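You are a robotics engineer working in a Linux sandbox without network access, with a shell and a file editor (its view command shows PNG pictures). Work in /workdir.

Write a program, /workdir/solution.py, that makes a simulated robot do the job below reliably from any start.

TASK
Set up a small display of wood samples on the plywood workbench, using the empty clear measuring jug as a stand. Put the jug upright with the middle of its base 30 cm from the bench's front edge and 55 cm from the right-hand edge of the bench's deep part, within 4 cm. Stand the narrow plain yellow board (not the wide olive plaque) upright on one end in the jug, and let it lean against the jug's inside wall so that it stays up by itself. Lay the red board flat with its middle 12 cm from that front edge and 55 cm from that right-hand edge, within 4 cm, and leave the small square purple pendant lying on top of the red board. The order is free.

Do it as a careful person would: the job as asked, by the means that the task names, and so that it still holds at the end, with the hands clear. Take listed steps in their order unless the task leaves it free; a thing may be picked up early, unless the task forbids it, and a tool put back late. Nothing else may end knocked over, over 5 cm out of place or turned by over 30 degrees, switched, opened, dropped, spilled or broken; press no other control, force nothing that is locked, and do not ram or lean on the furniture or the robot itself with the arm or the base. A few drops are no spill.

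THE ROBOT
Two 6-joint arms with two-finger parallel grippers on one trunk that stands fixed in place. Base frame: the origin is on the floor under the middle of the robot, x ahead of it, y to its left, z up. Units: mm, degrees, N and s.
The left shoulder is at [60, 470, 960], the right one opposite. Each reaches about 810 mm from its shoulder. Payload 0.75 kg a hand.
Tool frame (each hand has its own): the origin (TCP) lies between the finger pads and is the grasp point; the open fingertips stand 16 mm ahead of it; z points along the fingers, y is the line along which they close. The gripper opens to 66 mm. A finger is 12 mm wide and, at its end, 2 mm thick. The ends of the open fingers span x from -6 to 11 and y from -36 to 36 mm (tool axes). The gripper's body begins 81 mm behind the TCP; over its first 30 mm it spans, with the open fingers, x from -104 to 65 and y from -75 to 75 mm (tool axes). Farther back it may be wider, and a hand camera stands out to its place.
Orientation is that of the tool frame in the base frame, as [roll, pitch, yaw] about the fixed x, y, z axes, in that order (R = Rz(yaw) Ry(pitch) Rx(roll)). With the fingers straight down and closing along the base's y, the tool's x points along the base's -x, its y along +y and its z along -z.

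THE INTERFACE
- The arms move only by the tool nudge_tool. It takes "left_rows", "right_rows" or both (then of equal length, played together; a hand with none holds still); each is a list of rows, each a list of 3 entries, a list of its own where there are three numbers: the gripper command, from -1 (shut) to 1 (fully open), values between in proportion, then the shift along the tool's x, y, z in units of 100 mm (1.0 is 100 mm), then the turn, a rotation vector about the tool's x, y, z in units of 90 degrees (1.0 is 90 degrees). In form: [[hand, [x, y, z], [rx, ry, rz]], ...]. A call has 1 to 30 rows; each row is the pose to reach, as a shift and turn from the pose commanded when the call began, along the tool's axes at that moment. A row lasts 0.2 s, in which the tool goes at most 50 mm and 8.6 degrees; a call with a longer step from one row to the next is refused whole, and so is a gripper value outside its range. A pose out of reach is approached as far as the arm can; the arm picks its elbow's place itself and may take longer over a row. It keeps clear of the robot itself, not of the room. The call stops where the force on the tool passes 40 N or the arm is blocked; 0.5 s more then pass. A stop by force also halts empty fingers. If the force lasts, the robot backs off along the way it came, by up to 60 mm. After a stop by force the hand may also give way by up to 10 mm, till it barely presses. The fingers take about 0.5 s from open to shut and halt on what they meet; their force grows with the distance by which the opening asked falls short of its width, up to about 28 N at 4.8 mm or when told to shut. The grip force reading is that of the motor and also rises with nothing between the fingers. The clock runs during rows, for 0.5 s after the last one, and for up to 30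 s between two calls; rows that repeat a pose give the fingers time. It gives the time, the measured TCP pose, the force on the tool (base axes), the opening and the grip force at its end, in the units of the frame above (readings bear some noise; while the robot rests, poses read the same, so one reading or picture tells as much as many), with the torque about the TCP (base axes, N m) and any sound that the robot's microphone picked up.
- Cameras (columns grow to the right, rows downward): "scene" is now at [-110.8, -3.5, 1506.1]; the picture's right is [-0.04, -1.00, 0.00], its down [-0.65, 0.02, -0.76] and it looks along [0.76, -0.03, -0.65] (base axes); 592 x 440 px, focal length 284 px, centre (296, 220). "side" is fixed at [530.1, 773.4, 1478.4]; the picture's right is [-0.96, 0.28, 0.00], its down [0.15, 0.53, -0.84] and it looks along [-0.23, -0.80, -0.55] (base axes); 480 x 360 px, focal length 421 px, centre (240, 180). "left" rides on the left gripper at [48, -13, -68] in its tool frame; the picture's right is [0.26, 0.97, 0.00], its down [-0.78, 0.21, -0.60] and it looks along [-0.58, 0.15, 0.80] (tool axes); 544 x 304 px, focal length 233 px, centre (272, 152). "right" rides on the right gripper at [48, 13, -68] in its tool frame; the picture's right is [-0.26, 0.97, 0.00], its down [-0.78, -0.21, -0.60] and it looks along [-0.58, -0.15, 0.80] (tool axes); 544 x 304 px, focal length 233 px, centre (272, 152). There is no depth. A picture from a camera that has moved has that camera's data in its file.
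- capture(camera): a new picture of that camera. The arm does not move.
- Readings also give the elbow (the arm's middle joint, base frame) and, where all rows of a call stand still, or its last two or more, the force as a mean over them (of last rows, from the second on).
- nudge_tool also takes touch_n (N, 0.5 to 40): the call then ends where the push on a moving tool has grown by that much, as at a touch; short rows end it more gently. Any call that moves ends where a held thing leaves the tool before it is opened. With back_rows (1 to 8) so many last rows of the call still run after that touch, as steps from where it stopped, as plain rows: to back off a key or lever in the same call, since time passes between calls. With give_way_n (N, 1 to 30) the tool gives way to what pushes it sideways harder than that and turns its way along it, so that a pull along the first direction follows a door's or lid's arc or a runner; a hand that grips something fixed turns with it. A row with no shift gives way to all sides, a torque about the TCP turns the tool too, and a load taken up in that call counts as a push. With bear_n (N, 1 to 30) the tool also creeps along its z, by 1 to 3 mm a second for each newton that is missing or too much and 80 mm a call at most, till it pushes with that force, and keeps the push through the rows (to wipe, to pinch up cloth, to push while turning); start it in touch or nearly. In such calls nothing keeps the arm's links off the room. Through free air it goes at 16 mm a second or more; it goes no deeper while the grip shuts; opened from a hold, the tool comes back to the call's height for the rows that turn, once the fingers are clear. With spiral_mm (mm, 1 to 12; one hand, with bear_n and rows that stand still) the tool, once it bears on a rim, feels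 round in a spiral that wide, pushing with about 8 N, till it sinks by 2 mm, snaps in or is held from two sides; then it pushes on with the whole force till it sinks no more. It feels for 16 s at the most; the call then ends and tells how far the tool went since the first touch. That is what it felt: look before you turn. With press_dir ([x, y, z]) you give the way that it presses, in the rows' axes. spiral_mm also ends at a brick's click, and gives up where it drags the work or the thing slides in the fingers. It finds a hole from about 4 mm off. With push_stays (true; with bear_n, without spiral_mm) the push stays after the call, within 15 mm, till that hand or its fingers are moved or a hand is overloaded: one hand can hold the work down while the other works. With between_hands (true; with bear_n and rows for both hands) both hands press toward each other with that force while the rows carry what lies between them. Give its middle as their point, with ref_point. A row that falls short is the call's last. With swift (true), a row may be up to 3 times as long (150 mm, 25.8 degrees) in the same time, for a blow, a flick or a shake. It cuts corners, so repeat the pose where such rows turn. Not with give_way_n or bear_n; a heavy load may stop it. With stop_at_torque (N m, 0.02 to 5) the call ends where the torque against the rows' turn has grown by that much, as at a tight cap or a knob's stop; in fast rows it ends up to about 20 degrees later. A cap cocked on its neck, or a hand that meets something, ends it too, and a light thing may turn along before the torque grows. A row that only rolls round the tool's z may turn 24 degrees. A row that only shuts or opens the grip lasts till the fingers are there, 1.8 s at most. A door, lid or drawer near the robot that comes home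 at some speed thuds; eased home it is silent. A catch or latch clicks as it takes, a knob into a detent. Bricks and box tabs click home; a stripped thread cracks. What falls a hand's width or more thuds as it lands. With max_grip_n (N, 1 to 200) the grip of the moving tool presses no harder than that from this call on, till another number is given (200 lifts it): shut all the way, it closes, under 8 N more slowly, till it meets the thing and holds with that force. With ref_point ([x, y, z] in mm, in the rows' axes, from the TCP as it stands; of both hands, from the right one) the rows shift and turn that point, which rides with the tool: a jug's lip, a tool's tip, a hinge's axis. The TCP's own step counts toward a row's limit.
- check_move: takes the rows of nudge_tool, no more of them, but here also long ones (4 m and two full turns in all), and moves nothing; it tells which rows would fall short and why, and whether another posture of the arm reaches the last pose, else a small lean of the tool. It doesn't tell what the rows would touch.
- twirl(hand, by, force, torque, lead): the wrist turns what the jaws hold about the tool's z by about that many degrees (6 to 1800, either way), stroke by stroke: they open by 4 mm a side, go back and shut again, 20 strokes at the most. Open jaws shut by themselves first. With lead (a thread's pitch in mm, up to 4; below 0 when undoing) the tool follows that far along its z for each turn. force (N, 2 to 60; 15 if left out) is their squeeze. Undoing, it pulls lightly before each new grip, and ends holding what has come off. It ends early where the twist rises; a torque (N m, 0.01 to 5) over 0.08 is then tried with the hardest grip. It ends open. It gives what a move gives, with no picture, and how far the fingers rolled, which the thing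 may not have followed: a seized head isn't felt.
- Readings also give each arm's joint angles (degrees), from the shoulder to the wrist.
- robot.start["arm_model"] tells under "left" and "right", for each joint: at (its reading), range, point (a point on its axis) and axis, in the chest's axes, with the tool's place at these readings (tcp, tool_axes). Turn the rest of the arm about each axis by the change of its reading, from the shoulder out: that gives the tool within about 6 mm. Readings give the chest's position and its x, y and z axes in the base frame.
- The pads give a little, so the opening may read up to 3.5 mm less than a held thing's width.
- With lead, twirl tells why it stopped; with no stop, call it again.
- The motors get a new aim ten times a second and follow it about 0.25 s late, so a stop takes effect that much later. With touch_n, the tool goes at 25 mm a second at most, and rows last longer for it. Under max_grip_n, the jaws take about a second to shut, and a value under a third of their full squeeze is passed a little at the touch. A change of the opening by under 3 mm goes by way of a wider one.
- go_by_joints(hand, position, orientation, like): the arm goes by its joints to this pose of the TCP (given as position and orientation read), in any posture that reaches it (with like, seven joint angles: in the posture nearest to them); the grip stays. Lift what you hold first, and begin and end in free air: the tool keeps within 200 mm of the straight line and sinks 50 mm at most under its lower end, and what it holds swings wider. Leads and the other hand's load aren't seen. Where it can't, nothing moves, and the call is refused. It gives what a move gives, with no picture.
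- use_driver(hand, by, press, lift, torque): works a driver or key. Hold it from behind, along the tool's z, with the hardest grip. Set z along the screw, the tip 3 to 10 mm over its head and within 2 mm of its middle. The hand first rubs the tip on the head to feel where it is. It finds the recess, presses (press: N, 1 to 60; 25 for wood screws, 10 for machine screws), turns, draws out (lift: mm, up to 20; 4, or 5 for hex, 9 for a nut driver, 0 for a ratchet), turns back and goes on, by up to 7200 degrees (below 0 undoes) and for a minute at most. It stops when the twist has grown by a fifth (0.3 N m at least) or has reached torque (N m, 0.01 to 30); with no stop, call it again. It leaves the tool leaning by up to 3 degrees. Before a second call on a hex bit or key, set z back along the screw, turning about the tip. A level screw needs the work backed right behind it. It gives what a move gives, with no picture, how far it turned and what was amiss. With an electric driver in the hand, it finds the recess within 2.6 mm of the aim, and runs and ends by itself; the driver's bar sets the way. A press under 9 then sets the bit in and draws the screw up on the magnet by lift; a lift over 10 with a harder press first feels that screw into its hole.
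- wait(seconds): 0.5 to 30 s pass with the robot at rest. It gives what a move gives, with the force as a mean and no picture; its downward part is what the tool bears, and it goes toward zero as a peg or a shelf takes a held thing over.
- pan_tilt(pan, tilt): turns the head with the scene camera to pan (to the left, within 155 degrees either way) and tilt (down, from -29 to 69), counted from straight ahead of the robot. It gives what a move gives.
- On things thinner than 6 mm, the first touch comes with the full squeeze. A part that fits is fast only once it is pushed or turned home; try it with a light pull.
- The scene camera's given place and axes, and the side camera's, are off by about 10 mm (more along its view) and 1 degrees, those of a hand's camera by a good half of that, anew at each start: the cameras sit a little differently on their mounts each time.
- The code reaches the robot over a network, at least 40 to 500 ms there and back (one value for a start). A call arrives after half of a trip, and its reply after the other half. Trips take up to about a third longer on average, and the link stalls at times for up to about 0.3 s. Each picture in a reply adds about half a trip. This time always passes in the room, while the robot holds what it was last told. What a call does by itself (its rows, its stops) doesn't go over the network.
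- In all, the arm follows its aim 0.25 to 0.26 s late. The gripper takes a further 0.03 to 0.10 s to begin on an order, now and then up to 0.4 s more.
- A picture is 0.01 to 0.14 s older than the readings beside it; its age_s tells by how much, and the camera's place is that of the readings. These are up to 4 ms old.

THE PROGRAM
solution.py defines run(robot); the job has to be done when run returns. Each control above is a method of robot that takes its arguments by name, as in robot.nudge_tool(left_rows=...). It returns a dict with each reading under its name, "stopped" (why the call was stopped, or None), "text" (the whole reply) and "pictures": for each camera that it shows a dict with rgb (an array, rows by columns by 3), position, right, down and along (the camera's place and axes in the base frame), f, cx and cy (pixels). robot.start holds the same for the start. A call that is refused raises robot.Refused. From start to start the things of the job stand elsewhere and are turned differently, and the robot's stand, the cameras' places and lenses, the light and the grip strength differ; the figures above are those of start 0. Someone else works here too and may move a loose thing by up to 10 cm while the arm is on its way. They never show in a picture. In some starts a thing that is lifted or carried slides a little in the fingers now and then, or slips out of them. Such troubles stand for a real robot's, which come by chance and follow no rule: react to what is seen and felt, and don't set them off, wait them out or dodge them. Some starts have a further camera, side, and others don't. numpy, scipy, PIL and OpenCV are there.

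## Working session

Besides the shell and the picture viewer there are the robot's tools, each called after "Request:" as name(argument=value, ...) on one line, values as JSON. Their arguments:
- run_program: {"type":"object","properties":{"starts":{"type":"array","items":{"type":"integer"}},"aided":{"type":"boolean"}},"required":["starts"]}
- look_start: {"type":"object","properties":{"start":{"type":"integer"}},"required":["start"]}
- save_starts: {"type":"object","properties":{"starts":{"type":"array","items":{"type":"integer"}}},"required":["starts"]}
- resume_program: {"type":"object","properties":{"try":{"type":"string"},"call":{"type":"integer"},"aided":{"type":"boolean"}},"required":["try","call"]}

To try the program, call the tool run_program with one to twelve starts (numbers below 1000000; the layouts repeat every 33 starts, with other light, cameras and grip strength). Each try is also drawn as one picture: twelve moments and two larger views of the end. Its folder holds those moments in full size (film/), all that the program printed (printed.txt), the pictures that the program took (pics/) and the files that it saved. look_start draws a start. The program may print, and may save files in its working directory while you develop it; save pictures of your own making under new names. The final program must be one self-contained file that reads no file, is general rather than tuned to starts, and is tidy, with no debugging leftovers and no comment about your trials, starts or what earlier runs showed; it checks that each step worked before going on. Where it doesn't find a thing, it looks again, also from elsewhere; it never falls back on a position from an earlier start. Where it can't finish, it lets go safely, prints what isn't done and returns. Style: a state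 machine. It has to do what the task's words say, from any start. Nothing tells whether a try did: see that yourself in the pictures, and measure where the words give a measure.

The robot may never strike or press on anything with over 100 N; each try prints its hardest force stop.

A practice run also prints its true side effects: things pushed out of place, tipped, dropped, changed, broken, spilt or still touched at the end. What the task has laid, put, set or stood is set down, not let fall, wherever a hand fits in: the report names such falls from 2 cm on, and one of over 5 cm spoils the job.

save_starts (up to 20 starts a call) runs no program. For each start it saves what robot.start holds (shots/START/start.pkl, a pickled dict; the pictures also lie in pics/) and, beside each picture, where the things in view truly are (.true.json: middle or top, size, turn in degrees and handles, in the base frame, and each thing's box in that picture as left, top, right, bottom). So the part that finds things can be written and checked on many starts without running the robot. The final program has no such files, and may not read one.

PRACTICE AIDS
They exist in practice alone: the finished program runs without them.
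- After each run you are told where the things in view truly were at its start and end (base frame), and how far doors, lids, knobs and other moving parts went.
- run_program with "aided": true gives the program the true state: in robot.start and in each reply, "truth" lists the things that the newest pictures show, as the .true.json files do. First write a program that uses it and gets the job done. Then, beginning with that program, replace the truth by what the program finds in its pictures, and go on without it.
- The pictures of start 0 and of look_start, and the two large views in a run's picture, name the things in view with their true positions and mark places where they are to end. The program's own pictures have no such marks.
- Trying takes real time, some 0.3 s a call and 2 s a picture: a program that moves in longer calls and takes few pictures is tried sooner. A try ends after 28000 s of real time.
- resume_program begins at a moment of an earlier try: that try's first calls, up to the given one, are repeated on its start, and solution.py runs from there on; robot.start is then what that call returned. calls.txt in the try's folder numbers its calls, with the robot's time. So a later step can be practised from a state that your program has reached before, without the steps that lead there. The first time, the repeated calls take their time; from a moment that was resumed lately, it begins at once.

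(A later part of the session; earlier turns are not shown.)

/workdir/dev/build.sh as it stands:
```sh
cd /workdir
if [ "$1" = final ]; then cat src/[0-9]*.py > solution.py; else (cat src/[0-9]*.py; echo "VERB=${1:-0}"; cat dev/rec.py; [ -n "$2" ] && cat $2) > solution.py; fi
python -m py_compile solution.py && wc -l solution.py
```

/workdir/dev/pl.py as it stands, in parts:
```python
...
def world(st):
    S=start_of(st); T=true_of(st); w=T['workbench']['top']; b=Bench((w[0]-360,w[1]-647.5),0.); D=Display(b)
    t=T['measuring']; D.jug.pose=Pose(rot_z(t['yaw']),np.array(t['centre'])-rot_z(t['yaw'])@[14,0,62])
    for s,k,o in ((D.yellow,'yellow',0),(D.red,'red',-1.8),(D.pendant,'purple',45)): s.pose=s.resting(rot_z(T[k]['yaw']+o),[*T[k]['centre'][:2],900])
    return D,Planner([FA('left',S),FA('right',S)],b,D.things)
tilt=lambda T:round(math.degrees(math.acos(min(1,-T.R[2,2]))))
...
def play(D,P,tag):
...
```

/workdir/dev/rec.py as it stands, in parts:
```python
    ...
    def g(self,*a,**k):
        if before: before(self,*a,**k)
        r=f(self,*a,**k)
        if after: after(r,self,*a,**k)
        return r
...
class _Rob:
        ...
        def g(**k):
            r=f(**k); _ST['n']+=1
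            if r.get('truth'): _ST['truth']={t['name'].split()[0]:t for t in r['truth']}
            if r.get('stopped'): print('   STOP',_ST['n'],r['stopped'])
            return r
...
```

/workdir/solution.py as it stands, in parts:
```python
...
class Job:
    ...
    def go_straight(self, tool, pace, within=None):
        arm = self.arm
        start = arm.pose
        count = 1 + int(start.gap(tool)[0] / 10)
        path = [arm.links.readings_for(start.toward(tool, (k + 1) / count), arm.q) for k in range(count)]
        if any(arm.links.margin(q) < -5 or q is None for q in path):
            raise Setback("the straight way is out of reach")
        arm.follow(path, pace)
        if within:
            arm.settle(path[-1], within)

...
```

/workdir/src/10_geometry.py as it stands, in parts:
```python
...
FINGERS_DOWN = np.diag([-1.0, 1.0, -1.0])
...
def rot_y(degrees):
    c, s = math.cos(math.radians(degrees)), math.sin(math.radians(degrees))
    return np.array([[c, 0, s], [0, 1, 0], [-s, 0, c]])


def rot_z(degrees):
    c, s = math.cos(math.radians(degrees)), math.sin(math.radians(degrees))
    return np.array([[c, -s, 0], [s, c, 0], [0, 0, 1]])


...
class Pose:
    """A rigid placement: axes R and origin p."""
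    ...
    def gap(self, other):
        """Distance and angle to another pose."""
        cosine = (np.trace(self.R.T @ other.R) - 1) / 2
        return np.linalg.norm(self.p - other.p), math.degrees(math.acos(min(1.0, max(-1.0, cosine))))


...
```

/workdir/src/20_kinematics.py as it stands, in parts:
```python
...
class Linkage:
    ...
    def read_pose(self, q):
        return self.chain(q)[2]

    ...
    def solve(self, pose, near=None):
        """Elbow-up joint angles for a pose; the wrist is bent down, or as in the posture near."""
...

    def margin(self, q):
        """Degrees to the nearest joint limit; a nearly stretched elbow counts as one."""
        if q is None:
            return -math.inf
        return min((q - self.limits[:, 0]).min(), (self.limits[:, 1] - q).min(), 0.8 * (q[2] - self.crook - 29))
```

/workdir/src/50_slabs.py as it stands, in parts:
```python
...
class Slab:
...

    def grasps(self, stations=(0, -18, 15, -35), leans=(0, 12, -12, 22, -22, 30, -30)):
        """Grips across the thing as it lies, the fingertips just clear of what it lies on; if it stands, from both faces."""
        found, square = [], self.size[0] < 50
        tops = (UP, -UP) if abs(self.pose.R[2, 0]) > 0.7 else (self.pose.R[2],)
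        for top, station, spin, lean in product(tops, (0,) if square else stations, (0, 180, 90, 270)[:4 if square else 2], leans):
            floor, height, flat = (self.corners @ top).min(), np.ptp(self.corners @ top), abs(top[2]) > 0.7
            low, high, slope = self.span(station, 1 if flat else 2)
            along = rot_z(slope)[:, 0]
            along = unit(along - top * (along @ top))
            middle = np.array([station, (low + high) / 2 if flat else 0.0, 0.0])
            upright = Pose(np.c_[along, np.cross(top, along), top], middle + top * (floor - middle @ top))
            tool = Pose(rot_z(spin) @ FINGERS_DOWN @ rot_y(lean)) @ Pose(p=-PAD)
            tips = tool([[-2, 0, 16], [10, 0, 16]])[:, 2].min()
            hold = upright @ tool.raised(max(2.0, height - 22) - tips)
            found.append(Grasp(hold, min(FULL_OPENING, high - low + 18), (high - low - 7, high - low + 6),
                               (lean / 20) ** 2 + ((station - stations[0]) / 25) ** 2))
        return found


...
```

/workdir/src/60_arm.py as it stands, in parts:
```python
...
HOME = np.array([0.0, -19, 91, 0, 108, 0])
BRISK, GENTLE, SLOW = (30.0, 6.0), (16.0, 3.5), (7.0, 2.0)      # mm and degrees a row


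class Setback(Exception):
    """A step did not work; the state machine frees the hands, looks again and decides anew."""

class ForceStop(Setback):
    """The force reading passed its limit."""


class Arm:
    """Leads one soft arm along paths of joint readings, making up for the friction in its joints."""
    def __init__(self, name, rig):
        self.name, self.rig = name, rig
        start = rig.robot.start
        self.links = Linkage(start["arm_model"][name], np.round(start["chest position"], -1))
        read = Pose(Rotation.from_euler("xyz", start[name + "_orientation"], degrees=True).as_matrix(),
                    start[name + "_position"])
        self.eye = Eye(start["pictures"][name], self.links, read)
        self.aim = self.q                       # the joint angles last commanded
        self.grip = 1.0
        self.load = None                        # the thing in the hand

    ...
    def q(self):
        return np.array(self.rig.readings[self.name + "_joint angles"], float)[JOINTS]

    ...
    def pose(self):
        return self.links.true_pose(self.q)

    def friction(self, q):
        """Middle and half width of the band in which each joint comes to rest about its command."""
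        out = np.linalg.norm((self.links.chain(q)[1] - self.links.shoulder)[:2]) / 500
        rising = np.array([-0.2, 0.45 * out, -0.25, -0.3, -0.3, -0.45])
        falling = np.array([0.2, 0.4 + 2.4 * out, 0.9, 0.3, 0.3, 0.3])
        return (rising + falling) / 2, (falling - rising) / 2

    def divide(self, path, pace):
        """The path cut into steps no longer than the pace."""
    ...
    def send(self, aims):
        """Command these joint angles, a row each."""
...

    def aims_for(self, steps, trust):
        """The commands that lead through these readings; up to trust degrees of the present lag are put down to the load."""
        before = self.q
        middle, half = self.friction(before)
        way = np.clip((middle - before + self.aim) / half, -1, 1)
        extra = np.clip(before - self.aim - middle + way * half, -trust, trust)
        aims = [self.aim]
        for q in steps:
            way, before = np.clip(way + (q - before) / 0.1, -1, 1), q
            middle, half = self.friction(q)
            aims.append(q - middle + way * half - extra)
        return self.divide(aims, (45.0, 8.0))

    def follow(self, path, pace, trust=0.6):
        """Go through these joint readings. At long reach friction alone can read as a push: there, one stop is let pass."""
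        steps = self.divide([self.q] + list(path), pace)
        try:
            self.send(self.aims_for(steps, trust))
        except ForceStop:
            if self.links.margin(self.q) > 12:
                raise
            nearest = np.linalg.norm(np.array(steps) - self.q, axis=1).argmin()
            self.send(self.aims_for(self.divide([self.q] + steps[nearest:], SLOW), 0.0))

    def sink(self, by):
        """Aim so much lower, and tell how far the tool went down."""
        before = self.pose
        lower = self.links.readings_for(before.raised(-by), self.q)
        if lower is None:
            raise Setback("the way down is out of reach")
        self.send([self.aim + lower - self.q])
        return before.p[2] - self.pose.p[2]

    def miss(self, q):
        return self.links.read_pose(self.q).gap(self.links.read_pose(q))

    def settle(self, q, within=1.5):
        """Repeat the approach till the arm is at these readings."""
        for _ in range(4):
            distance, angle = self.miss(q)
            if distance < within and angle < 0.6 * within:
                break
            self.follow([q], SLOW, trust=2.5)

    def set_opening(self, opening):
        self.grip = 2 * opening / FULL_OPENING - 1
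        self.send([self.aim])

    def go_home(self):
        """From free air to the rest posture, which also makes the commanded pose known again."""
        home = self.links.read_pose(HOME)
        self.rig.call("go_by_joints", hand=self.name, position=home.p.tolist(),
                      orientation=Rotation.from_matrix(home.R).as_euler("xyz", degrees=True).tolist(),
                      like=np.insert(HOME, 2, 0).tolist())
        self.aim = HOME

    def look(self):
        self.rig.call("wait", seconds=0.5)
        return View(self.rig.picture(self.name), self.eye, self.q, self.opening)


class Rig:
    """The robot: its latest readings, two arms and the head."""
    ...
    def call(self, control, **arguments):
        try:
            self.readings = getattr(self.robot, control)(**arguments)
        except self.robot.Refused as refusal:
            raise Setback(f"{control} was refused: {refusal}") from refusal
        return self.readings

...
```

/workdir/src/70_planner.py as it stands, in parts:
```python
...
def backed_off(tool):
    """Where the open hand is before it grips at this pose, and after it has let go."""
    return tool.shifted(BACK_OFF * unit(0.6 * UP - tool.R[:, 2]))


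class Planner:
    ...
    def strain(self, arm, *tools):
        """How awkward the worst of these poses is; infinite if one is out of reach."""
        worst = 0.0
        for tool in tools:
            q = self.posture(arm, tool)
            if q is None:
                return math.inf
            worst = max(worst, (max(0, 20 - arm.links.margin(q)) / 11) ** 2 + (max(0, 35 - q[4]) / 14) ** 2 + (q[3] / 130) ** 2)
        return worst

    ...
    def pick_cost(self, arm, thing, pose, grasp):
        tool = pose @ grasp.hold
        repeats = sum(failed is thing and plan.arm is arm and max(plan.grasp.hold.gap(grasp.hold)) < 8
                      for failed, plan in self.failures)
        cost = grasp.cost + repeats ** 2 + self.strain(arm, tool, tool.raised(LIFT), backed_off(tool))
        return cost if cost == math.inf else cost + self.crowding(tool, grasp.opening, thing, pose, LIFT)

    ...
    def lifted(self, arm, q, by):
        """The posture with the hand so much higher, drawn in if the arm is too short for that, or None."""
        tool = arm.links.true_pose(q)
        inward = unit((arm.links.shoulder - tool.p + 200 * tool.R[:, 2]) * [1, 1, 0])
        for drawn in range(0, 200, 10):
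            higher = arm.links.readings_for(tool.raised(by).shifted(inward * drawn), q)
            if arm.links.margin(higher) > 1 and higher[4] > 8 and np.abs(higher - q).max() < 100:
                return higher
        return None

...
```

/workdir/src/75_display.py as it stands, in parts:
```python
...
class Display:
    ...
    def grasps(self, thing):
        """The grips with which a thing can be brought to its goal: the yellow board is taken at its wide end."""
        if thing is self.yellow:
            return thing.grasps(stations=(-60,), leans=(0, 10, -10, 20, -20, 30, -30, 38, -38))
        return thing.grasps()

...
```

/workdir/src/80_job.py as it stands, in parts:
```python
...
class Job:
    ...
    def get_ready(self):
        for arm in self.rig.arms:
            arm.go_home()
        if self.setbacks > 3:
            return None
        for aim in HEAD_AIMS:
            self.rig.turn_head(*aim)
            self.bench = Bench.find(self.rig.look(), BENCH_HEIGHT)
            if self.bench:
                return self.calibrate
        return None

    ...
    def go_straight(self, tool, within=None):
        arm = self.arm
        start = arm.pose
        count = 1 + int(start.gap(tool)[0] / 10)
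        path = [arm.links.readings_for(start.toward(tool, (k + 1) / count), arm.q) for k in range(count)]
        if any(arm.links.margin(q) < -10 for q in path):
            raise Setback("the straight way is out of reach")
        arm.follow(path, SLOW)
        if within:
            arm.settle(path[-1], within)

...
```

```bash
cd /workdir; tail -6 v/p0.txt; cat > dev/t2.py <<'E'
__name__='x'
exec(open('dev/pl.py').read())
D,P=world(7); Y=D.yellow
for label in ('jug at start','jug at goal -60','jug at goal 60'):
    if 'goal' in label: D.jug.pose=Pose(rot_z(float(label.split()[-1])),[530,166,900])
    for a in P.arms:
        G=Y.grasps(stations=(0,-18,15,-35,-60,45),leans=(0,12,-12,22,-22,30,-30,38,-38))
        c=[(P.pick_cost(a,Y,Y.pose,g),P.strain(a,Y.pose@g.hold,backed_off(Y.pose@g.hold)),g) for g in G]
        print(label,a.name,[(round(x,1),round(s,1),g.hold.p.round().tolist(),tilt(Y.pose@g.hold)) for x,s,g in sorted(c,key=lambda e:e[0])[:3]],'reach only',[(round(s,1),g.hold.p.round().tolist(),tilt(Y.pose@g.hold)) for x,s,g in sorted(c,key=lambda e:e[1])[:3]])
E
python dev/t2.py
```

```text
16 pen l tilt 12 12 [  8 109  -8  53] [29 73 -8 68] to [400.  66.] -105   0.4
18 jug l tilt 50 50 [19 87 52 56] [35 60 17 36] to [530. -36.] -60   6.2
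18 yel r tilt 0 0 [21 88  0 71] [ 13 101   0  66] to [ 360. -206.] -90 RELAY  4.6
18 yel r tilt 10 67 [25 83 -7 80] [29 75 65 24] to [539. -20.] -133   0.5
18 red r tilt 12 12 [ -7 128   7  49] [29 77  8 65] to [350. -36.] -90   0.3
18 pen l tilt 22 22 [ 12 105  21  50] [34 67  7 59] to [350. -36.] -75   0.2
jug at start left [(inf, inf, [3.0, -0.0, 8.0], 0), (inf, inf, [4.0, -0.0, 9.0], 12), (inf, inf, [2.0, -1.0, 10.0], 12)] reach only [(inf, [3.0, -0.0, 8.0], 0), (inf, [4.0, -0.0, 9.0], 12), (inf, [2.0, -1.0, 10.0], 12)]
jug at start right [(inf, inf, [3.0, -0.0, 8.0], 0), (inf, inf, [4.0, -0.0, 9.0], 12), (inf, inf, [2.0, -1.0, 10.0], 12)] reach only [(inf, [3.0, -0.0, 8.0], 0), (inf, [4.0, -0.0, 9.0], 12), (inf, [2.0, -1.0, 10.0], 12)]
jug at goal -60 left [(inf, inf, [3.0, -0.0, 8.0], 0), (inf, inf, [4.0, -0.0, 9.0], 12), (inf, inf, [2.0, -1.0, 10.0], 12)] reach only [(inf, [3.0, -0.0, 8.0], 0), (inf, [4.0, -0.0, 9.0], 12), (inf, [2.0, -1.0, 10.0], 12)]
jug at goal -60 right [(inf, inf, [3.0, -0.0, 8.0], 0), (inf, inf, [4.0, -0.0, 9.0], 12), (inf, inf, [2.0, -1.0, 10.0], 12)] reach only [(inf, [3.0, -0.0, 8.0], 0), (inf, [4.0, -0.0, 9.0], 12), (inf, [2.0, -1.0, 10.0], 12)]
jug at goal 60 left [(inf, inf, [3.0, -0.0, 8.0], 0), (inf, inf, [4.0, -0.0, 9.0], 12), (inf, inf, [2.0, -1.0, 10.0], 12)] reach only [(inf, [3.0, -0.0, 8.0], 0), (inf, [4.0, -0.0, 9.0], 12), (inf, [2.0, -1.0, 10.0], 12)]
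jug at goal 60 right [(inf, inf, [3.0, -0.0, 8.0], 0), (inf, inf, [4.0, -0.0, 9.0], 12), (inf, inf, [2.0, -1.0, 10.0], 12)] reach only [(inf, [3.0, -0.0, 8.0], 0), (inf, [4.0, -0.0, 9.0], 12), (inf, [2.0, -1.0, 10.0], 12)]
```

```bash
cd /workdir; cat > dev/e5.py <<'E'
def run(robot):
    rig=Rig(robot); a=rig.arms[1]; a.go_home()
    def post(o,z):
        R=rot_y(-30)@FINGERS_DOWN; w=rot_z(70)
        return a.links.solve(Pose(w@R,a.links.shoulder+w@(np.array([o,0,z])+200*R[:,2])))
    def go(q,pace,jp=None):
        st=a.divide([a.q,q],pace)
        if jp:
            n=max(len(st),math.ceil(np.abs(q-a.q)[1:3].max()/jp)); st=list(np.linspace(a.q,q,n+1)[1:])
        try: a.send(a.aims_for(st,0.6)); r='ok'
        except Setback as e: r='STOP '+str(e)[14:32]
        return f"{r} q{a.q[1:3]} {np.linalg.norm(rig.readings['right_force']):.0f}"
    a.follow([post(480,250),post(530,165)],GENTLE)
    for far in (560,572,580):
        for pace,jp in ((GENTLE,None),(SLOW,None),(SLOW,1.0),(SLOW,0.4)):
            out=[go(post(far,155),pace,jp),go(post(far-25,165),pace,jp)]
            print(far,pace,jp,*out)
            if 'STOP' in out[1]: print('   ',go(post(530,165),SLOW,.4))
    print(go(post(500,200),SLOW,.5)); a.follow([post(480,250),HOME],GENTLE)
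E
bash dev/build.sh 0 dev/e5.py
```

```text
1740 solution.py
```

Request:
run_program(starts=[0,7], aided=true)

```text
start 0: the program crashed; ended at 99 s after 37 calls; force stops 10, the hardest at 40 N; side effects: none; picture: runs/008_start0/film.png
truly, at the start (base frame, mm): measuring jug middle [480.0, 256.0, 962.0], turned -90.0 degrees; workbench top [590.0, 263.0, 900.0], turned -90.0 degrees; yellow hardwood offcut middle [343.0, 71.0, 909.0], turned 56.0 degrees; red hardwood offcut middle [350.0, -268.0, 908.0], turned -154.0 degrees; purple pendant blank middle [349.0, 345.0, 904.0], turned -126.0 degrees
truly, at the end (base frame, mm): measuring jug middle [480.0, 256.0, 962.0], turned -90.0 degrees; workbench top [590.0, 263.0, 900.0], turned -90.0 degrees; yellow hardwood offcut middle [343.0, 71.0, 909.0], turned 56.0 degrees; red hardwood offcut middle [350.0, -268.0, 908.0], turned -154.0 degrees; purple pendant blank middle [349.0, 345.0, 904.0], turned -126.0 degrees
0, 3.5) None ok q[47.1 43.9] 33 ok q[39.7 55.7] 31
560 (7.0, 2.0) None ok q[46.6 44.8] 33 ok q[39.8 55.7] 31
560 (7.0, 2.0) 1.0 ok q[46.9 43.9] 33 ok q[39.6 56.1] 32
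560 (7.0, 2.0) 0.4 ok q[46.9 43.8] 34 ok q[39.4 56.3] 30
572 (16.0, 3.5) None ok q[50.8 37.1] 35 ok q[43.3 49.7] 33
572 (7.0, 2.0) None ok q[51.4 35.7] 35 STOP stopped in row 3 ( q[49.5 38.6] 33
    ok q[38.  58.2] 31
572 (7.0, 2.0) 1.0 ok q[50.8 35.6] 37 ok q[42.6 50.1] 34
572 (7.0, 2.0) 0.4 ok q[51.3 34.4] 37 STOP stopped in row 6 ( q[50.7 35.2] 26
    STOP stopped in row 5 ( q[49.2 35.8] 21
580 (16.0, 3.5) None ok q[55.9 24.7] 33 ok q[44.2 45.7] 36
580 (7.0, 2.0) None ok q[54.5 27. ] 35 ok q[44.3 45.4] 37
580 (7.0, 2.0) 1.0 ok q[54.6 26.2] 34 STOP stopped in row 7 ( q[51.2 31.1] 13
    STOP stopped in row 6 ( q[50.  31.6] 0
580 (7.0, 2.0) 0.4 ok q[55.6 25.8] 33 STOP stopped in row 10  q[53.5 28.7] 25
    STOP stopped in row 3 ( q[52.1 29.5] 36
STOP stopped in row 5 ( q[51.1 30.8] 23
Traceback (most recent call last):
  File "solution.py", line 936, in follow
    self.send(self.aims_for(steps, trust))
    ~~~~~~~~~^^^^^^^^^^^^^^^^^^^^^^^^^^^^^
  File "solution.py", line 916, in send
    raise (ForceStop if "force" in stopped else Setback)(f"the {self.name} arm {stopped}")
<run_path>.ForceStop: the right arm stopped in row 3 (right hand): the force on the tool passed its limit at 40 N (the readings are from after the stop); the commanded pose is now the measured one

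During handling of the above exception, another exception occurred:

Traceback (most recent call last):
  File "solution.py", line 1740, in run
    print(go(post(500,200),SLOW,.5)); a.follow([post(480,250),HOME],GENTLE)
                                      ~~~~~~~~^^^^^^^^^^^^^^^^^^^^^^^^^^^^^
  File "solution.py", line 941, in follow
    self.send(self.aims_for(self.divide([self.q] + steps[nearest:], SLOW), 0.0))
    ~~~~~~~~~^^^^^^^^^^^^^^^^^^^^^^^^^^^^^^^^^^^^^^^^^^^^^^^^^^^^^^^^^^^^^^^^^^^
  File "solution.py", line 916, in send
    raise (ForceStop if "force" in stopped else Setback)(f"the {self.name} arm {stopped}")
<run_path>.ForceStop: the right arm stopped in row 3 (right hand): the force on the tool passed its limit at 40 N (the readings are from after the stop); the commanded pose is now the measured one

start 7: the program crashed; ended at 85 s after 37 calls; force stops 15, the hardest at 40 N; side effects: none; picture: runs/008_start7/film.png
truly, at the start (base frame, mm): measuring jug middle [480.0, 256.0, 962.0], turned -90.0 degrees; workbench top [590.0, 263.0, 900.0], turned -90.0 degrees; yellow hardwood offcut middle [594.0, 39.0, 909.0], turned 6.0 degrees; red hardwood offcut middle [366.0, -247.0, 908.0], turned -37.0 degrees; purple pendant blank middle [370.0, 373.0, 904.0], turned 38.0 degrees; blue six-sided coaster middle [565.0, 630.0, 905.0], turned -75.0 degrees
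truly, at the end (base frame, mm): measuring jug middle [480.0, 256.0, 962.0], turned -90.0 degrees; workbench top [590.0, 263.0, 900.0], turned -90.0 degrees; yellow hardwood offcut middle [594.0, 39.0, 909.0], turned 6.0 degrees; red hardwood offcut middle [366.0, -247.0, 908.0], turned -37.0 degrees; purple pendant blank middle [370.0, 373.0, 904.0], turned 38.0 degrees; blue six-sided coaster middle [565.0, 630.0, 905.0], turned -75.0 degrees
 q[39.9 55.5] 34
560 (7.0, 2.0) 0.4 ok q[46.9 43.9] 36 ok q[39.7 55.8] 31
572 (16.0, 3.5) None ok q[51.8 35. ] 26 ok q[43.1 49.6] 36
572 (7.0, 2.0) None ok q[51.8 34.8] 38 STOP stopped in row 3 ( q[49.6 39. ] 36
    STOP stopped in row 6 ( q[48.5 39.8] 31
572 (7.0, 2.0) 1.0 ok q[50.8 35.6] 38 STOP stopped in row 3 ( q[50.  35.2] 35
    STOP stopped in row 3 ( q[48.8 36.3] 36
572 (7.0, 2.0) 0.4 ok q[51.8 34. ] 28 STOP stopped in row 3 ( q[51.  34.7] 7
    STOP stopped in row 3 ( q[50.2 35. ] 29
580 (16.0, 3.5) None ok q[54.8 27.8] 38 STOP stopped in row 2 ( q[51.2 34.2] 37
    STOP stopped in row 3 ( q[50.5 35.4] 24
580 (7.0, 2.0) None ok q[55.8 26.1] 36 ok q[44.9 45.2] 38
580 (7.0, 2.0) 1.0 ok q[54.9 26.8] 34 STOP stopped in row 3 ( q[53.8 27.9] 31
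    STOP stopped in row 5 ( q[53. 29.] 24
580 (7.0, 2.0) 0.4 ok q[55.1 26.2] 18 STOP stopped in row 3 ( q[53.4 28.2] 16
    STOP stopped in row 4 ( q[52.8 28.7] 32
STOP stopped in row 3 ( q[51.6 29.6] 19
Traceback (most recent call last):
  File "solution.py", line 936, in follow
    self.send(self.aims_for(steps, trust))
    ~~~~~~~~~^^^^^^^^^^^^^^^^^^^^^^^^^^^^^
  File "solution.py", line 916, in send
    raise (ForceStop if "force" in stopped else Setback)(f"the {self.name} arm {stopped}")
<run_path>.ForceStop: the right arm stopped in row 3 (right hand): the force on the tool passed its limit at 40 N (the readings are from after the stop); the commanded pose is now the measured one

During handling of the above exception, another exception occurred:

Traceback (most recent call last):
  File "solution.py", line 1740, in run
    print(go(post(500,200),SLOW,.5)); a.follow([post(480,250),HOME],GENTLE)
                                      ~~~~~~~~^^^^^^^^^^^^^^^^^^^^^^^^^^^^^
  File "solution.py", line 941, in follow
    self.send(self.aims_for(self.divide([self.q] + steps[nearest:], SLOW), 0.0))
    ~~~~~~~~~^^^^^^^^^^^^^^^^^^^^^^^^^^^^^^^^^^^^^^^^^^^^^^^^^^^^^^^^^^^^^^^^^^^
  File "solution.py", line 916, in send
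    raise (ForceStop if "force" in stopped else Setback)(f"the {self.name} arm {stopped}")
<run_path>.ForceStop: the right arm stopped in row 4 (right hand): the force on the tool passed its limit at 40 N (the readings are from after the stop); the commanded pose is now the measured one
```

```bash
cd /workdir; cat > dev/ed.py <<'E'
def sub(f,a,b,n=1):
    f='/workdir/src/'+[x for x in __import__('os').listdir('/workdir/src') if x.startswith(f)][0] if len(f)==2 else f
    s=open(f).read(); assert s.count(a)>=1,(f,a); open(f,'w').write(s.replace(a,b) if n==0 else s.replace(a,b,n))
def cut(f,a,z,b):
    f='/workdir/src/'+[x for x in __import__('os').listdir('/workdir/src') if x.startswith(f)][0] if len(f)==2 else f
    s=open(f).read(); i=s.index(a); j=s.index(z,i+1) if z else len(s); open(f,'w').write(s[:i]+b+s[j:])
E
python - <<'E'
exec(open('/workdir/dev/ed.py').read())
cut('20','    def margin',None,'''    def bend(self, q):
        """Degrees that the elbow lacks of being straight."""
        return q[2] - self.crook

    def margin(self, q):
        """Degrees to the nearest joint limit; a nearly straight elbow counts as one."""
        if q is None:
            return -math.inf
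        return min((q - self.limits[:, 0]).min(), (self.limits[:, 1] - q).min(), self.bend(q) - 12)
''')
cut('60','    def follow','    def sink','''    def in_turns(self, steps):
        """With the elbow nearly straight, its friction and the shoulder's add up to what reads as a push;
        there the two joints move in turn, first the one that raises the hand, while the other one is eased."""
        result = []
        for a, b in zip([self.q] + steps, steps):
            if min(self.links.bend(a), self.links.bend(b)) > STRETCHED or (b - a)[1] * (b - a)[2] >= 0:
                result.append(b)
                continue
            first, second = (1, 2) if b[1] < a[1] else (2, 1)
            stairs = np.linspace(a, b, 1 + math.ceil(abs(b[1] - a[1]) / 0.9 + 1e-6))
            for foot, top in zip(stairs, stairs[1:]):
                corner = (foot + top) / 2
                corner[[first, second]] = top[first] - 0.12, foot[second] - 0.12
                corner[4] += (foot + top)[1:3].sum() / 2 - corner[1:3].sum()
                result += [corner, corner, top, top]
        return result

    def follow(self, path, pace, trust=0.6):
        """Go through these joint readings."""
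        self.send(self.aims_for(self.in_turns(self.divide([self.q] + list(path), pace)), trust))

''')
sub('60','''

class ForceStop(Setback):
    """The force reading passed its limit."""
''','')
sub('60','''raise (ForceStop if "force" in stopped else Setback)(f"the {self.name} arm {stopped}")''','''raise Setback(f"the {self.name} arm {stopped}")''')
sub('60','''# mm and degrees a row
''','''# mm and degrees a row
STRETCHED = 37.0                                                # the elbow's bend, degrees
''')
sub('70','''            worst = max(worst, (max(0, 20 - arm.links.margin(q)) / 11) ** 2 + (max(0, 35 - q[4]) / 14) ** 2 + (q[3] / 130) ** 2)''',
'''            worst = max(worst, (max(0, 20 - arm.links.margin(q)) / 11) ** 2 + (max(0, 54 - arm.links.bend(q)) / 12) ** 2
                        + (max(0, 35 - q[4]) / 14) ** 2 + (q[3] / 130) ** 2)''')
sub('70','''            if arm.links.margin(higher) > 1 and higher[4] > 8 and np.abs(higher - q).max() < 100:''',
'''            if (arm.links.margin(higher) > 1 and arm.links.bend(higher) > min(STRETCHED + 3, arm.links.bend(q) - 1)
                    and higher[4] > 8 and np.abs(higher - q).max() < 100):''')
sub('80','arm.links.margin(q) < -10','arm.links.margin(q) < -5')
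E
cat > dev/e5.py <<'E'
def run(robot):
    rig=Rig(robot); a=rig.arms[1]; a.go_home()
    def post(o,z):
        R=rot_y(-30)@FINGERS_DOWN; w=rot_z(70)
        return a.links.solve(Pose(w@R,a.links.shoulder+w@(np.array([o,0,z])+200*R[:,2])))
    def go(q,pace):
        t=rig.readings['time']
        try: a.follow([q],pace); m=a.miss(q)[0]; f=np.linalg.norm(rig.readings['right_force']); a.settle(q); r=f'ok {m:.1f} {a.miss(q)[0]:.1f} F{f:.0f}'
        except Setback as e: r='STOP '+str(e)[14:32]
        return f"{r} q{a.q[1:3]} {rig.readings['time']-t:.0f}s"
    a.follow([post(480,250),post(530,165)],GENTLE)
    for far in (560,572,580):
        for pace in (GENTLE,SLOW):
            out=[go(post(far,150),pace),go(post(far-2,170),pace),go(post(far,150),pace),go(post(far-35,175),pace)]
            print(far,pace,*out,sep=' | ')
            if 'STOP' in out[-1]: print('   ',go(post(530,165),SLOW))
    print(go(post(500,200),SLOW)); a.follow([post(480,250),HOME],GENTLE)
E
bash dev/build.sh 0 dev/e5.py
```

```text
1751 solution.py
```

Request:
run_program(starts=[0,7], aided=true)

```text
start 0: the program ran to its end; ended at 257 s after 102 calls; force stops 0; side effects: none; picture: runs/009_start0/film.png
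truly, at the start (base frame, mm): measuring jug middle [480.0, 256.0, 962.0], turned -90.0 degrees; workbench top [590.0, 263.0, 900.0], turned -90.0 degrees; yellow hardwood offcut middle [343.0, 71.0, 909.0], turned 56.0 degrees; red hardwood offcut middle [350.0, -268.0, 908.0], turned -154.0 degrees; purple pendant blank middle [349.0, 345.0, 904.0], turned -126.0 degrees
truly, at the end (base frame, mm): measuring jug middle [480.0, 256.0, 962.0], turned -90.0 degrees; workbench top [590.0, 263.0, 900.0], turned -90.0 degrees; yellow hardwood offcut middle [343.0, 71.0, 909.0], turned 56.0 degrees; red hardwood offcut middle [350.0, -268.0, 908.0], turned -154.0 degrees; purple pendant blank middle [349.0, 345.0, 904.0], turned -126.0 degrees
560 | (16.0, 3.5) | ok 2.7 1.6 F4 q[47.  45.2] 10s | ok 2.4 1.4 F9 q[45.9 43.5] 8s | ok 1.7 1.4 F10 q[46.7 46. ] 7s | ok 5.5 1.1 F29 q[36.6 59.3] 5s
560 | (7.0, 2.0) | ok 1.9 0.8 F24 q[47.  45.3] 8s | ok 3.7 5.7 F10 q[46.4 43.2] 6s | ok 1.1 1.1 F10 q[47.2 44.6] 1s | ok 1.6 0.7 F30 q[36.4 59.7] 6s
572 | (16.0, 3.5) | ok 3.3 2.0 F23 q[51.8 36.1] 19s | ok 2.0 1.2 F11 q[51.3 33. ] 3s | ok 1.5 1.5 F10 q[51.6 36.7] 1s | ok 2.0 0.4 F18 q[39.5 54.1] 14s
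572 | (7.0, 2.0) | ok 2.4 1.6 F18 q[51.8 36. ] 14s | ok 7.5 0.6 F9 q[51.2 33.4] 3s | ok 2.6 5.0 F10 q[52.3 36. ] 6s | ok 2.4 1.2 F33 q[39.6 54.1] 12s
580 | (16.0, 3.5) | ok 2.8 1.0 F10 q[55.  29.9] 21s | ok 1.2 1.2 F10 q[55.7 24.9] 2s | ok 4.4 3.8 F9 q[55.5 28.4] 8s | ok 6.8 1.5 F23 q[42.  49.5] 14s
580 | (7.0, 2.0) | ok 2.4 14.8 F36 q[55.3 31.8] 25s | ok 4.4 1.1 F32 q[56.9 22.3] 8s | ok 1.9 7.3 F22 q[55.3 28.5] 8s | ok 2.7 2.1 F20 q[42.  49.2] 22s
ok 2.2 1.1 F28 q[29.7 66.3] 3s

start 7: the program ran to its end; ended at 300 s after 114 calls; force stops 5, the hardest at 40 N; side effects: none; picture: runs/009_start7/film.png
truly, at the start (base frame, mm): measuring jug middle [480.0, 256.0, 962.0], turned -90.0 degrees; workbench top [590.0, 263.0, 900.0], turned -90.0 degrees; yellow hardwood offcut middle [594.0, 39.0, 909.0], turned 6.0 degrees; red hardwood offcut middle [366.0, -247.0, 908.0], turned -37.0 degrees; purple pendant blank middle [370.0, 373.0, 904.0], turned 38.0 degrees; blue six-sided coaster middle [565.0, 630.0, 905.0], turned -75.0 degrees
truly, at the end (base frame, mm): measuring jug middle [480.0, 256.0, 962.0], turned -90.0 degrees; workbench top [590.0, 263.0, 900.0], turned -90.0 degrees; yellow hardwood offcut middle [594.0, 39.0, 909.0], turned 6.0 degrees; red hardwood offcut middle [366.0, -247.0, 908.0], turned -37.0 degrees; purple pendant blank middle [370.0, 373.0, 904.0], turned 38.0 degrees; blue six-sided coaster middle [565.0, 630.0, 905.0], turned -75.0 degrees
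560 | (16.0, 3.5) | ok 4.2 4.6 F29 q[47.  44.4] 11s | ok 3.6 2.4 F10 q[46.7 42.3] 7s | ok 1.2 1.2 F11 q[47.  45.2] 1s | ok 2.6 2.7 F31 q[36.9 59.1] 9s
560 | (7.0, 2.0) | ok 5.9 3.8 F9 q[47.5 44.8] 12s | ok 1.1 1.1 F11 q[46.7 42. ] 2s | ok 5.5 0.6 F11 q[47.2 44.8] 6s | ok 0.8 0.8 F31 q[36.6 59.3] 5s
572 | (16.0, 3.5) | ok 4.5 1.1 F9 q[51.8 36.3] 18s | ok 2.6 6.3 F8 q[51.3 34.2] 8s | ok 1.8 2.1 F8 q[51.6 36.2] 8s | STOP stopped in row 7 ( q[50.3 37.2] 2s
    ok 4.5 1.0 F31 q[38.1 58.5] 14s
572 | (7.0, 2.0) | ok 3.7 5.6 F27 q[51.1 36.5] 17s | STOP stopped in row 7 ( q[50.4 33. ] 6s | ok 5.9 11.6 F13 q[50.2 37.3] 8s | ok 9.4 3.1 F33 q[40.  53.7] 15s
580 | (16.0, 3.5) | ok 11.6 6.4 F36 q[56.4 28.3] 26s | ok 8.8 1.0 F11 q[56.9 22.4] 4s | ok 12.8 1.0 F12 q[55.4 29.2] 5s | ok 9.7 3.5 F17 q[42.4 49.4] 20s
580 | (7.0, 2.0) | ok 11.2 10.1 F37 q[55.2 28. ] 27s | ok 8.6 1.9 F10 q[56.  24.2] 14s | ok 12.9 3.1 F12 q[56.1 28.4] 11s | STOP stopped in row 10  q[52.7 31.3] 3s
    STOP stopped in row 4 ( q[51.  31.6] 2s
STOP stopped in row 3 ( q[49.2 32. ] 2s
```

```bash
cd /workdir; python - <<'E'
exec(open('/workdir/dev/ed.py').read())
cut('60','    def aims_for','    def in_turns','''    def lag(self):
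        """How far each joint rests beyond its band, as it does under a load."""
        middle, half = self.friction(self.q)
        off = self.q - self.aim - middle
        return off - np.clip(off, -half, half)

''')
cut('60','    def follow','    def sink','''    def follow(self, path, pace, lag=None):
        """Go through these joint readings, aiming past each by the friction and the lag."""
        lag = np.clip(self.lag(), -0.6, 0.6) if lag is None else lag
        before, aims = self.q, [self.aim]
        middle, half = self.friction(before)
        way = np.clip((middle - before + self.aim) / half, -1, 1)
        for q in self.in_turns(self.divide([before] + list(path), pace)):
            way, before = np.clip(way + (q - before) / 0.1, -1, 1), q
            middle, half = self.friction(q)
            aims.append(q - middle + way * half - lag)
        self.send(self.divide(aims, (45.0, 8.0)))

''')
cut('60','    def miss','    def set_opening','''    def miss(self, q):
        return self.links.read_pose(self.q).gap(self.links.read_pose(q))

    def settle(self, q, within):
        """Repeat the approach till the arm is at these readings, learning each joint's lag in either direction."""
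        lags = np.tile(self.lag(), (2, 1))
        for _ in range(5):
            distance, angle = self.miss(q)
            if distance < within and angle < 0.6 * within:
                break
            sides = (q > self.q).astype(int), np.arange(6)
            self.follow([q], SLOW, np.clip(lags[sides], -2.0, 2.0))
            lags[sides] += self.q - q

''')
cut('60','    def go_home','    def look','''    def go_by_joints(self, aim):
        """Straight to these joint angles, which also makes the commanded pose known again."""
        pose = self.links.read_pose(aim)
        self.rig.call("go_by_joints", hand=self.name, position=pose.p.tolist(),
                      orientation=Rotation.from_matrix(pose.R).as_euler("xyz", degrees=True).tolist(),
                      like=np.insert(aim, 2, 0).tolist())
        self.aim = aim

''')
sub('60','''                self.aim = self.q
                raise''','''                self.aim = self.q
                self.go_by_joints(self.q - self.friction(self.q)[0])
                raise''')
sub('60','top[first] - 0.12, foot[second] - 0.12','top[first] - 0.15, foot[second] - 0.15')
sub('60','[corner, corner, top, top]','[corner] * 3 + [top] * 2')
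sub('80','arm.go_home()','arm.go_by_joints(HOME)',0)
E
sed -i 's/a.go_home()/a.go_by_joints(HOME)/; s/a.settle(q)/a.settle(q,1.5)/' dev/e5.py
cat >> dev/e5.py <<'E'
    print('stop test')
    a.follow([post(480,250),post(530,165),post(572,150)],GENTLE)
    global STRETCHED
    for k in range(3):
        STRETCHED=0; print(go(post(535,170),SLOW),a.q-a.aim,a.friction(a.q)[0]); STRETCHED=37
        print(go(post(535,170),SLOW),'|',go(post(572,150),SLOW))
    print(go(post(500,200),SLOW))
E
bash dev/build.sh 0 dev/e5.py
```

```text
1763 solution.py
```

Request:
run_program(starts=[7,33], aided=true)

```text
start 7: the program ran to its end; ended at 462 s after 156 calls; force stops 9, the hardest at 40 N; side effects: none; picture: runs/010_start7/film.png
truly, at the start (base frame, mm): measuring jug middle [480.0, 256.0, 962.0], turned -90.0 degrees; workbench top [590.0, 263.0, 900.0], turned -90.0 degrees; yellow hardwood offcut middle [594.0, 39.0, 909.0], turned 6.0 degrees; red hardwood offcut middle [366.0, -247.0, 908.0], turned -37.0 degrees; purple pendant blank middle [370.0, 373.0, 904.0], turned 38.0 degrees; blue six-sided coaster middle [565.0, 630.0, 905.0], turned -75.0 degrees
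truly, at the end (base frame, mm): measuring jug middle [480.0, 256.0, 962.0], turned -90.0 degrees; workbench top [590.0, 263.0, 900.0], turned -90.0 degrees; yellow hardwood offcut middle [594.0, 39.0, 909.0], turned 6.0 degrees; red hardwood offcut middle [366.0, -247.0, 908.0], turned -37.0 degrees; purple pendant blank middle [370.0, 373.0, 904.0], turned 38.0 degrees; blue six-sided coaster middle [565.0, 630.0, 905.0], turned -75.0 degrees
560 | (16.0, 3.5) | ok 3.1 1.5 F11 q[47.3 44.7] 9s | ok 5.2 1.5 F10 q[46.4 42.2] 3s | ok 1.1 1.1 F10 q[47.4 44.5] 1s | ok 2.6 1.4 F31 q[36.5 59.5] 6s
560 | (7.0, 2.0) | ok 2.1 3.0 F10 q[46.9 45. ] 14s | ok 2.4 1.3 F10 q[46.7 41.9] 3s | ok 0.8 0.8 F9 q[46.9 45.5] 2s | ok 4.5 0.9 F31 q[36.6 59.3] 11s
572 | (16.0, 3.5) | STOP stopped in row 4 ( q[51.2 36.1] 25s | ok 3.1 3.7 F10 q[51.4 32.5] 12s | ok 3.4 1.5 F10 q[51.7 36.3] 3s | ok 6.4 1.0 F17 q[39.7 53.7] 21s
572 | (7.0, 2.0) | STOP stopped in row 1 ( q[51.2 37.2] 18s | ok 2.5 1.5 F12 q[51.4 33.3] 12s | STOP stopped in row 5 ( q[51.9 34.8] 6s | ok 3.2 1.0 F34 q[39.7 53.6] 13s
580 | (16.0, 3.5) | ok 3.7 1.5 F23 q[56.  28.1] 26s | STOP stopped in row 3 ( q[56.9 26.2] 9s | STOP stopped in row 5 ( q[56.  27.5] 6s | STOP stopped in row 18  q[53.  31.5] 6s
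    ok 1.0 1.0 F32 q[38.3 58.2] 18s
580 | (7.0, 2.0) | ok 2.9 4.8 F11 q[55.3 29.9] 31s | ok 4.0 0.5 F16 q[56.7 22.7] 8s | ok 2.5 1.3 F3 q[56.3 27.3] 6s | STOP stopped in row 30  q[51.3 34.9] 8s
    ok 2.0 1.0 F30 q[38.  58.7] 17s
ok 1.7 1.1 F27 q[29.9 66. ] 3s
stop test
STOP stopped in row 3 ( q[48.9 41.8] 2s [ 0.   2.1  0.3  0.1  0.  -0.1] [ 0.   1.8  0.3  0.   0.  -0.1]
ok 3.5 4.8 F33 q[39.4 54.7] 14s | ok 1.3 1.3 F23 q[51.6 36.4] 12s
STOP stopped in row 3 ( q[49.8 39.6] 2s [ 0.   1.8  0.5  0.   0.  -0.2] [ 0.   1.8  0.3  0.   0.  -0.1]
ok 1.5 4.5 F33 q[39.3 54.6] 16s | ok 5.0 3.4 F12 q[51.6 35.9] 19s
ok 0.8 0.8 F32 q[39.2 55.5] 2s [-0.1  3.  -0.1  0.4  0.3 -0.2] [ 0.   1.7  0.3  0.   0.  -0.1]
ok 1.8 1.4 F21 q[39.2 55.8] 6s | ok 5.8 6.9 F36 q[51.3 38.3] 21s
ok 0.8 0.8 F28 q[30.2 65.2] 16s

start 33: the program ran to its end; ended at 443 s after 164 calls; force stops 2, the hardest at 40 N; side effects: none; picture: runs/010_start33/film.png
truly, at the start (base frame, mm): measuring jug middle [480.0, 256.0, 962.0], turned -90.0 degrees; workbench top [590.0, 263.0, 900.0], turned -90.0 degrees; yellow hardwood offcut middle [343.0, 71.0, 909.0], turned 56.0 degrees; red hardwood offcut middle [350.0, -268.0, 908.0], turned -154.0 degrees; purple pendant blank middle [349.0, 345.0, 904.0], turned -126.0 degrees
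truly, at the end (base frame, mm): measuring jug middle [480.0, 256.0, 962.0], turned -90.0 degrees; workbench top [590.0, 263.0, 900.0], turned -90.0 degrees; yellow hardwood offcut middle [343.0, 71.0, 909.0], turned 56.0 degrees; red hardwood offcut middle [350.0, -268.0, 908.0], turned -154.0 degrees; purple pendant blank middle [349.0, 345.0, 904.0], turned -126.0 degrees
560 | (16.0, 3.5) | ok 2.3 3.0 F8 q[47.2 45.1] 12s | ok 3.8 1.2 F10 q[46.3 42.6] 3s | ok 1.3 1.3 F10 q[46.9 45.4] 1s | ok 3.5 1.3 F31 q[36.3 59.7] 7s
560 | (7.0, 2.0) | ok 0.9 0.9 F11 q[47.  45.3] 6s | ok 2.6 1.0 F9 q[46.3 42.6] 7s | ok 1.3 1.3 F10 q[47.5 44.3] 1s | ok 4.4 1.2 F30 q[36.6 59.5] 8s
572 | (16.0, 3.5) | ok 8.1 1.2 F23 q[51.9 36. ] 21s | ok 2.8 4.8 F11 q[51.1 32.8] 9s | ok 3.1 1.2 F10 q[51.7 36.2] 5s | ok 3.7 0.6 F12 q[39.8 53.6] 19s
572 | (7.0, 2.0) | ok 1.0 1.0 F10 q[52.  35.7] 12s | ok 3.1 2.4 F11 q[51.7 32.6] 9s | ok 4.4 1.7 F19 q[51.9 36. ] 8s | ok 4.5 1.4 F33 q[39.8 53.3] 15s
580 | (16.0, 3.5) | ok 5.1 3.6 F26 q[55.2 29.1] 30s | ok 3.3 27.7 F13 q[58.7 23.1] 22s | ok 9.6 2.5 F10 q[55.7 28.2] 11s | ok 2.6 0.7 F15 q[42.2 49.3] 22s
580 | (7.0, 2.0) | ok 4.4 16.0 F13 q[54.8 28.3] 33s | ok 2.8 12.6 F30 q[56.2 21.7] 15s | ok 5.5 3.0 F36 q[56.8 26.8] 12s | STOP stopped in row 23  q[52.6 31.8] 6s
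    ok 1.9 0.7 F30 q[38.1 58.4] 18s
ok 1.3 1.3 F26 q[30.2 65.5] 2s
stop test
ok 2.4 1.4 F31 q[39.1 55.7] 3s [ 0.1  2.9  0.4 -0.1 -0.4 -0. ] [ 0.   1.7  0.3  0.   0.  -0.1]
ok 2.7 1.1 F23 q[39.3 55.2] 2s | ok 2.8 1.0 F7 q[51.6 36.7] 15s
ok 1.3 1.3 F31 q[39.3 55.5] 2s [ 0.2  2.9 -0.2 -0.6  0.5  0.5] [ 0.   1.7  0.3  0.   0.  -0.1]
ok 1.3 1.3 F10 q[39.2 55.6] 1s | ok 2.6 9.1 F6 q[51.7 37.5] 19s
ok 1.5 1.5 F32 q[39.7 54.8] 2s [ 0.   3.1 -0.3 -0.2  0.4  0. ] [ 0.   1.7  0.3  0.   0.  -0.1]
ok 1.4 1.4 F32 q[39.3 55.3] 1s | STOP stopped in row 4 ( q[51.  35.9] 18s
ok 3.5 1.0 F28 q[30.2 65.4] 18s
```

```bash
cd /workdir; python - <<'E'
exec(open('/workdir/dev/ed.py').read())
cut('60','    def lag','    def in_turns','')
cut('60','    def follow','    def sink','''    def follow(self, path, pace, trust=0.6):
        """Go through these joint readings; up to trust degrees of the present lag are put down to the load."""
        before, aims = self.q, [self.aim]
        middle, half = self.friction(before)
        way = np.clip((middle - before + self.aim) / half, -1, 1)
        lag = np.clip(before - self.aim - middle + way * half, -trust, trust)
        for q in self.in_turns(self.divide([before] + list(path), pace)):
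            way, before = np.clip(way + (q - before) / 0.1, -1, 1), q
            middle, half = self.friction(q)
            aims.append(q - middle + way * half - lag)
        self.send(self.divide(aims, (45.0, 8.0)))

''')
cut('60','    def miss','    def set_opening','''    def settle(self, q, within):
        """Repeat the approach till the arm is at these readings."""
        for _ in range(4):
            distance, angle = self.links.read_pose(self.q).gap(self.links.read_pose(q))
            if distance < within and angle < 0.6 * within:
                break
            self.follow([q], SLOW, trust=2.5)

''')
sub('60','top[first] - 0.15, foot[second] - 0.15','top[first] - 0.13, foot[second] - 0.13')
sub('60','[corner] * 3 + [top] * 2','[corner, corner, top, top]')
sub('60','STRETCHED = 37.0','STRETCHED = 33.0')
sub('70','STRETCHED + 3','STRETCHED + 6')
sub('50','leans=(0, 12, -12, 22, -22, 30, -30)','leans=(0, 12, -12, 22, -22, 30, -30, 38, -38)')
sub('50','stations=(0, -18, 15, -35)','stations=(0, -18, 15, -35, 38, -60)')
sub('75','thing.grasps(stations=(-60,), leans=(0, 10, -10, 20, -20, 30, -30, 38, -38))','thing.grasps(stations=(-60,))')
E
cat > dev/t2.py <<'E'
__name__='x'
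exec(open('dev/pl.py').read())
for st in map(int,sys.argv[1:]): play(*world(st),st)
E
(python dev/t2.py 0 4 10 > v/p0.txt &); python dev/t2.py 7 8 18; sleep 3; cat v/p0.txt
```

```text
7 jug l tilt 25 25 [ 2 99 20 63] [22 72  0 62] to [530. 166.] -60   1.3
7 yellow board NONE 2.9
7 yellow board NOT DONE
7 red r tilt 12 12 [  7 109 -13  61] [30 75  7 65] to [300.  -4.] 90 RELAY  5.0
7 red l tilt 12 12 [31 73  6 66] [ 12 103  10  57] to [350. 166.] 90   0.7
7 pen l tilt 0 0 [  0 118   0  62] [16 94  0 71] to [350. 166.] 60   0.3
8 jug l tilt 42 42 [14 90 40 53] [31 63 15 45] to [580.  66.] -70   1.0
8 yel r tilt 12 91 [39 58 12 83] [  40   71 -133   31] to [564.  57.] 43   5.7
8 red r tilt 30 30 [22 93 30 48] [40 61 12 50] to [400.  66.] -110   0.4
8 pen l tilt 12 12 [  6 112  -7  52] [29 73 -8 69] to [400.  66.] 165   0.3
18 jug l tilt 50 50 [19 87 52 56] [35 60 17 36] to [530. -36.] -60   7.9
18 yel r tilt 0 0 [21 88  0 71] [ 13 101   0  66] to [ 360. -206.] -90 RELAY  4.3
18 yel r tilt 12 91 [27 81 -8 82] [  35   81 -104   65] to [512. -35.] 13   0.5
18 red r tilt 12 12 [ -7 128   7  49] [29 77  8 65] to [350. -36.] -90   0.5
18 pen l tilt 22 22 [ 12 105  21  50] [34 67  7 59] to [350. -36.] -75   0.2
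0 jug l tilt 25 25 [ 2 99 20 63] [22 72  0 62] to [530. 166.] -60   0.9
0 yel l tilt 0 103 [35 65  0 80] [  41   80 -102   95] to [514. 157.] 43   1.0
0 red r tilt 12 12 [ 13 101   2  77] [29 77  7 65] to [300.  -4.] 90 RELAY  4.3
0 red l tilt 12 12 [31 73  6 66] [ 12 103  10  57] to [350. 166.] 90   0.4
0 pen l tilt 0 0 [ -2 120   0  61] [15 94  0 71] to [350. 166.] -105   0.2
4 jug l tilt 50 50 [19 87 52 56] [35 61 17 36] to [530. -34.] -60   9.3
4 yel r tilt 12 91 [16 97 13 67] [  35   81 -104   65] to [512. -34.] 13   0.6
4 red r tilt 12 12 [ 13 101   3  54] [30 75  8 66] to [350. -34.] -90   0.5
4 pen l tilt 22 22 [  9 110  -7  40] [33 68  0 57] to [350. -34.] 30   0.3
10 jug l tilt 50 50 [19 87 52 56] [35 60 17 36] to [530. -36.] -60   8.9
10 yel r tilt 22 22 [40 59 22 79] [29 79 23 75] to [ 540. -416.] -90 RELAY  6.5
10 yel r tilt 12 91 [ 32  71 -12  81] [  35   81 -104   65] to [512. -35.] 13   1.0
```

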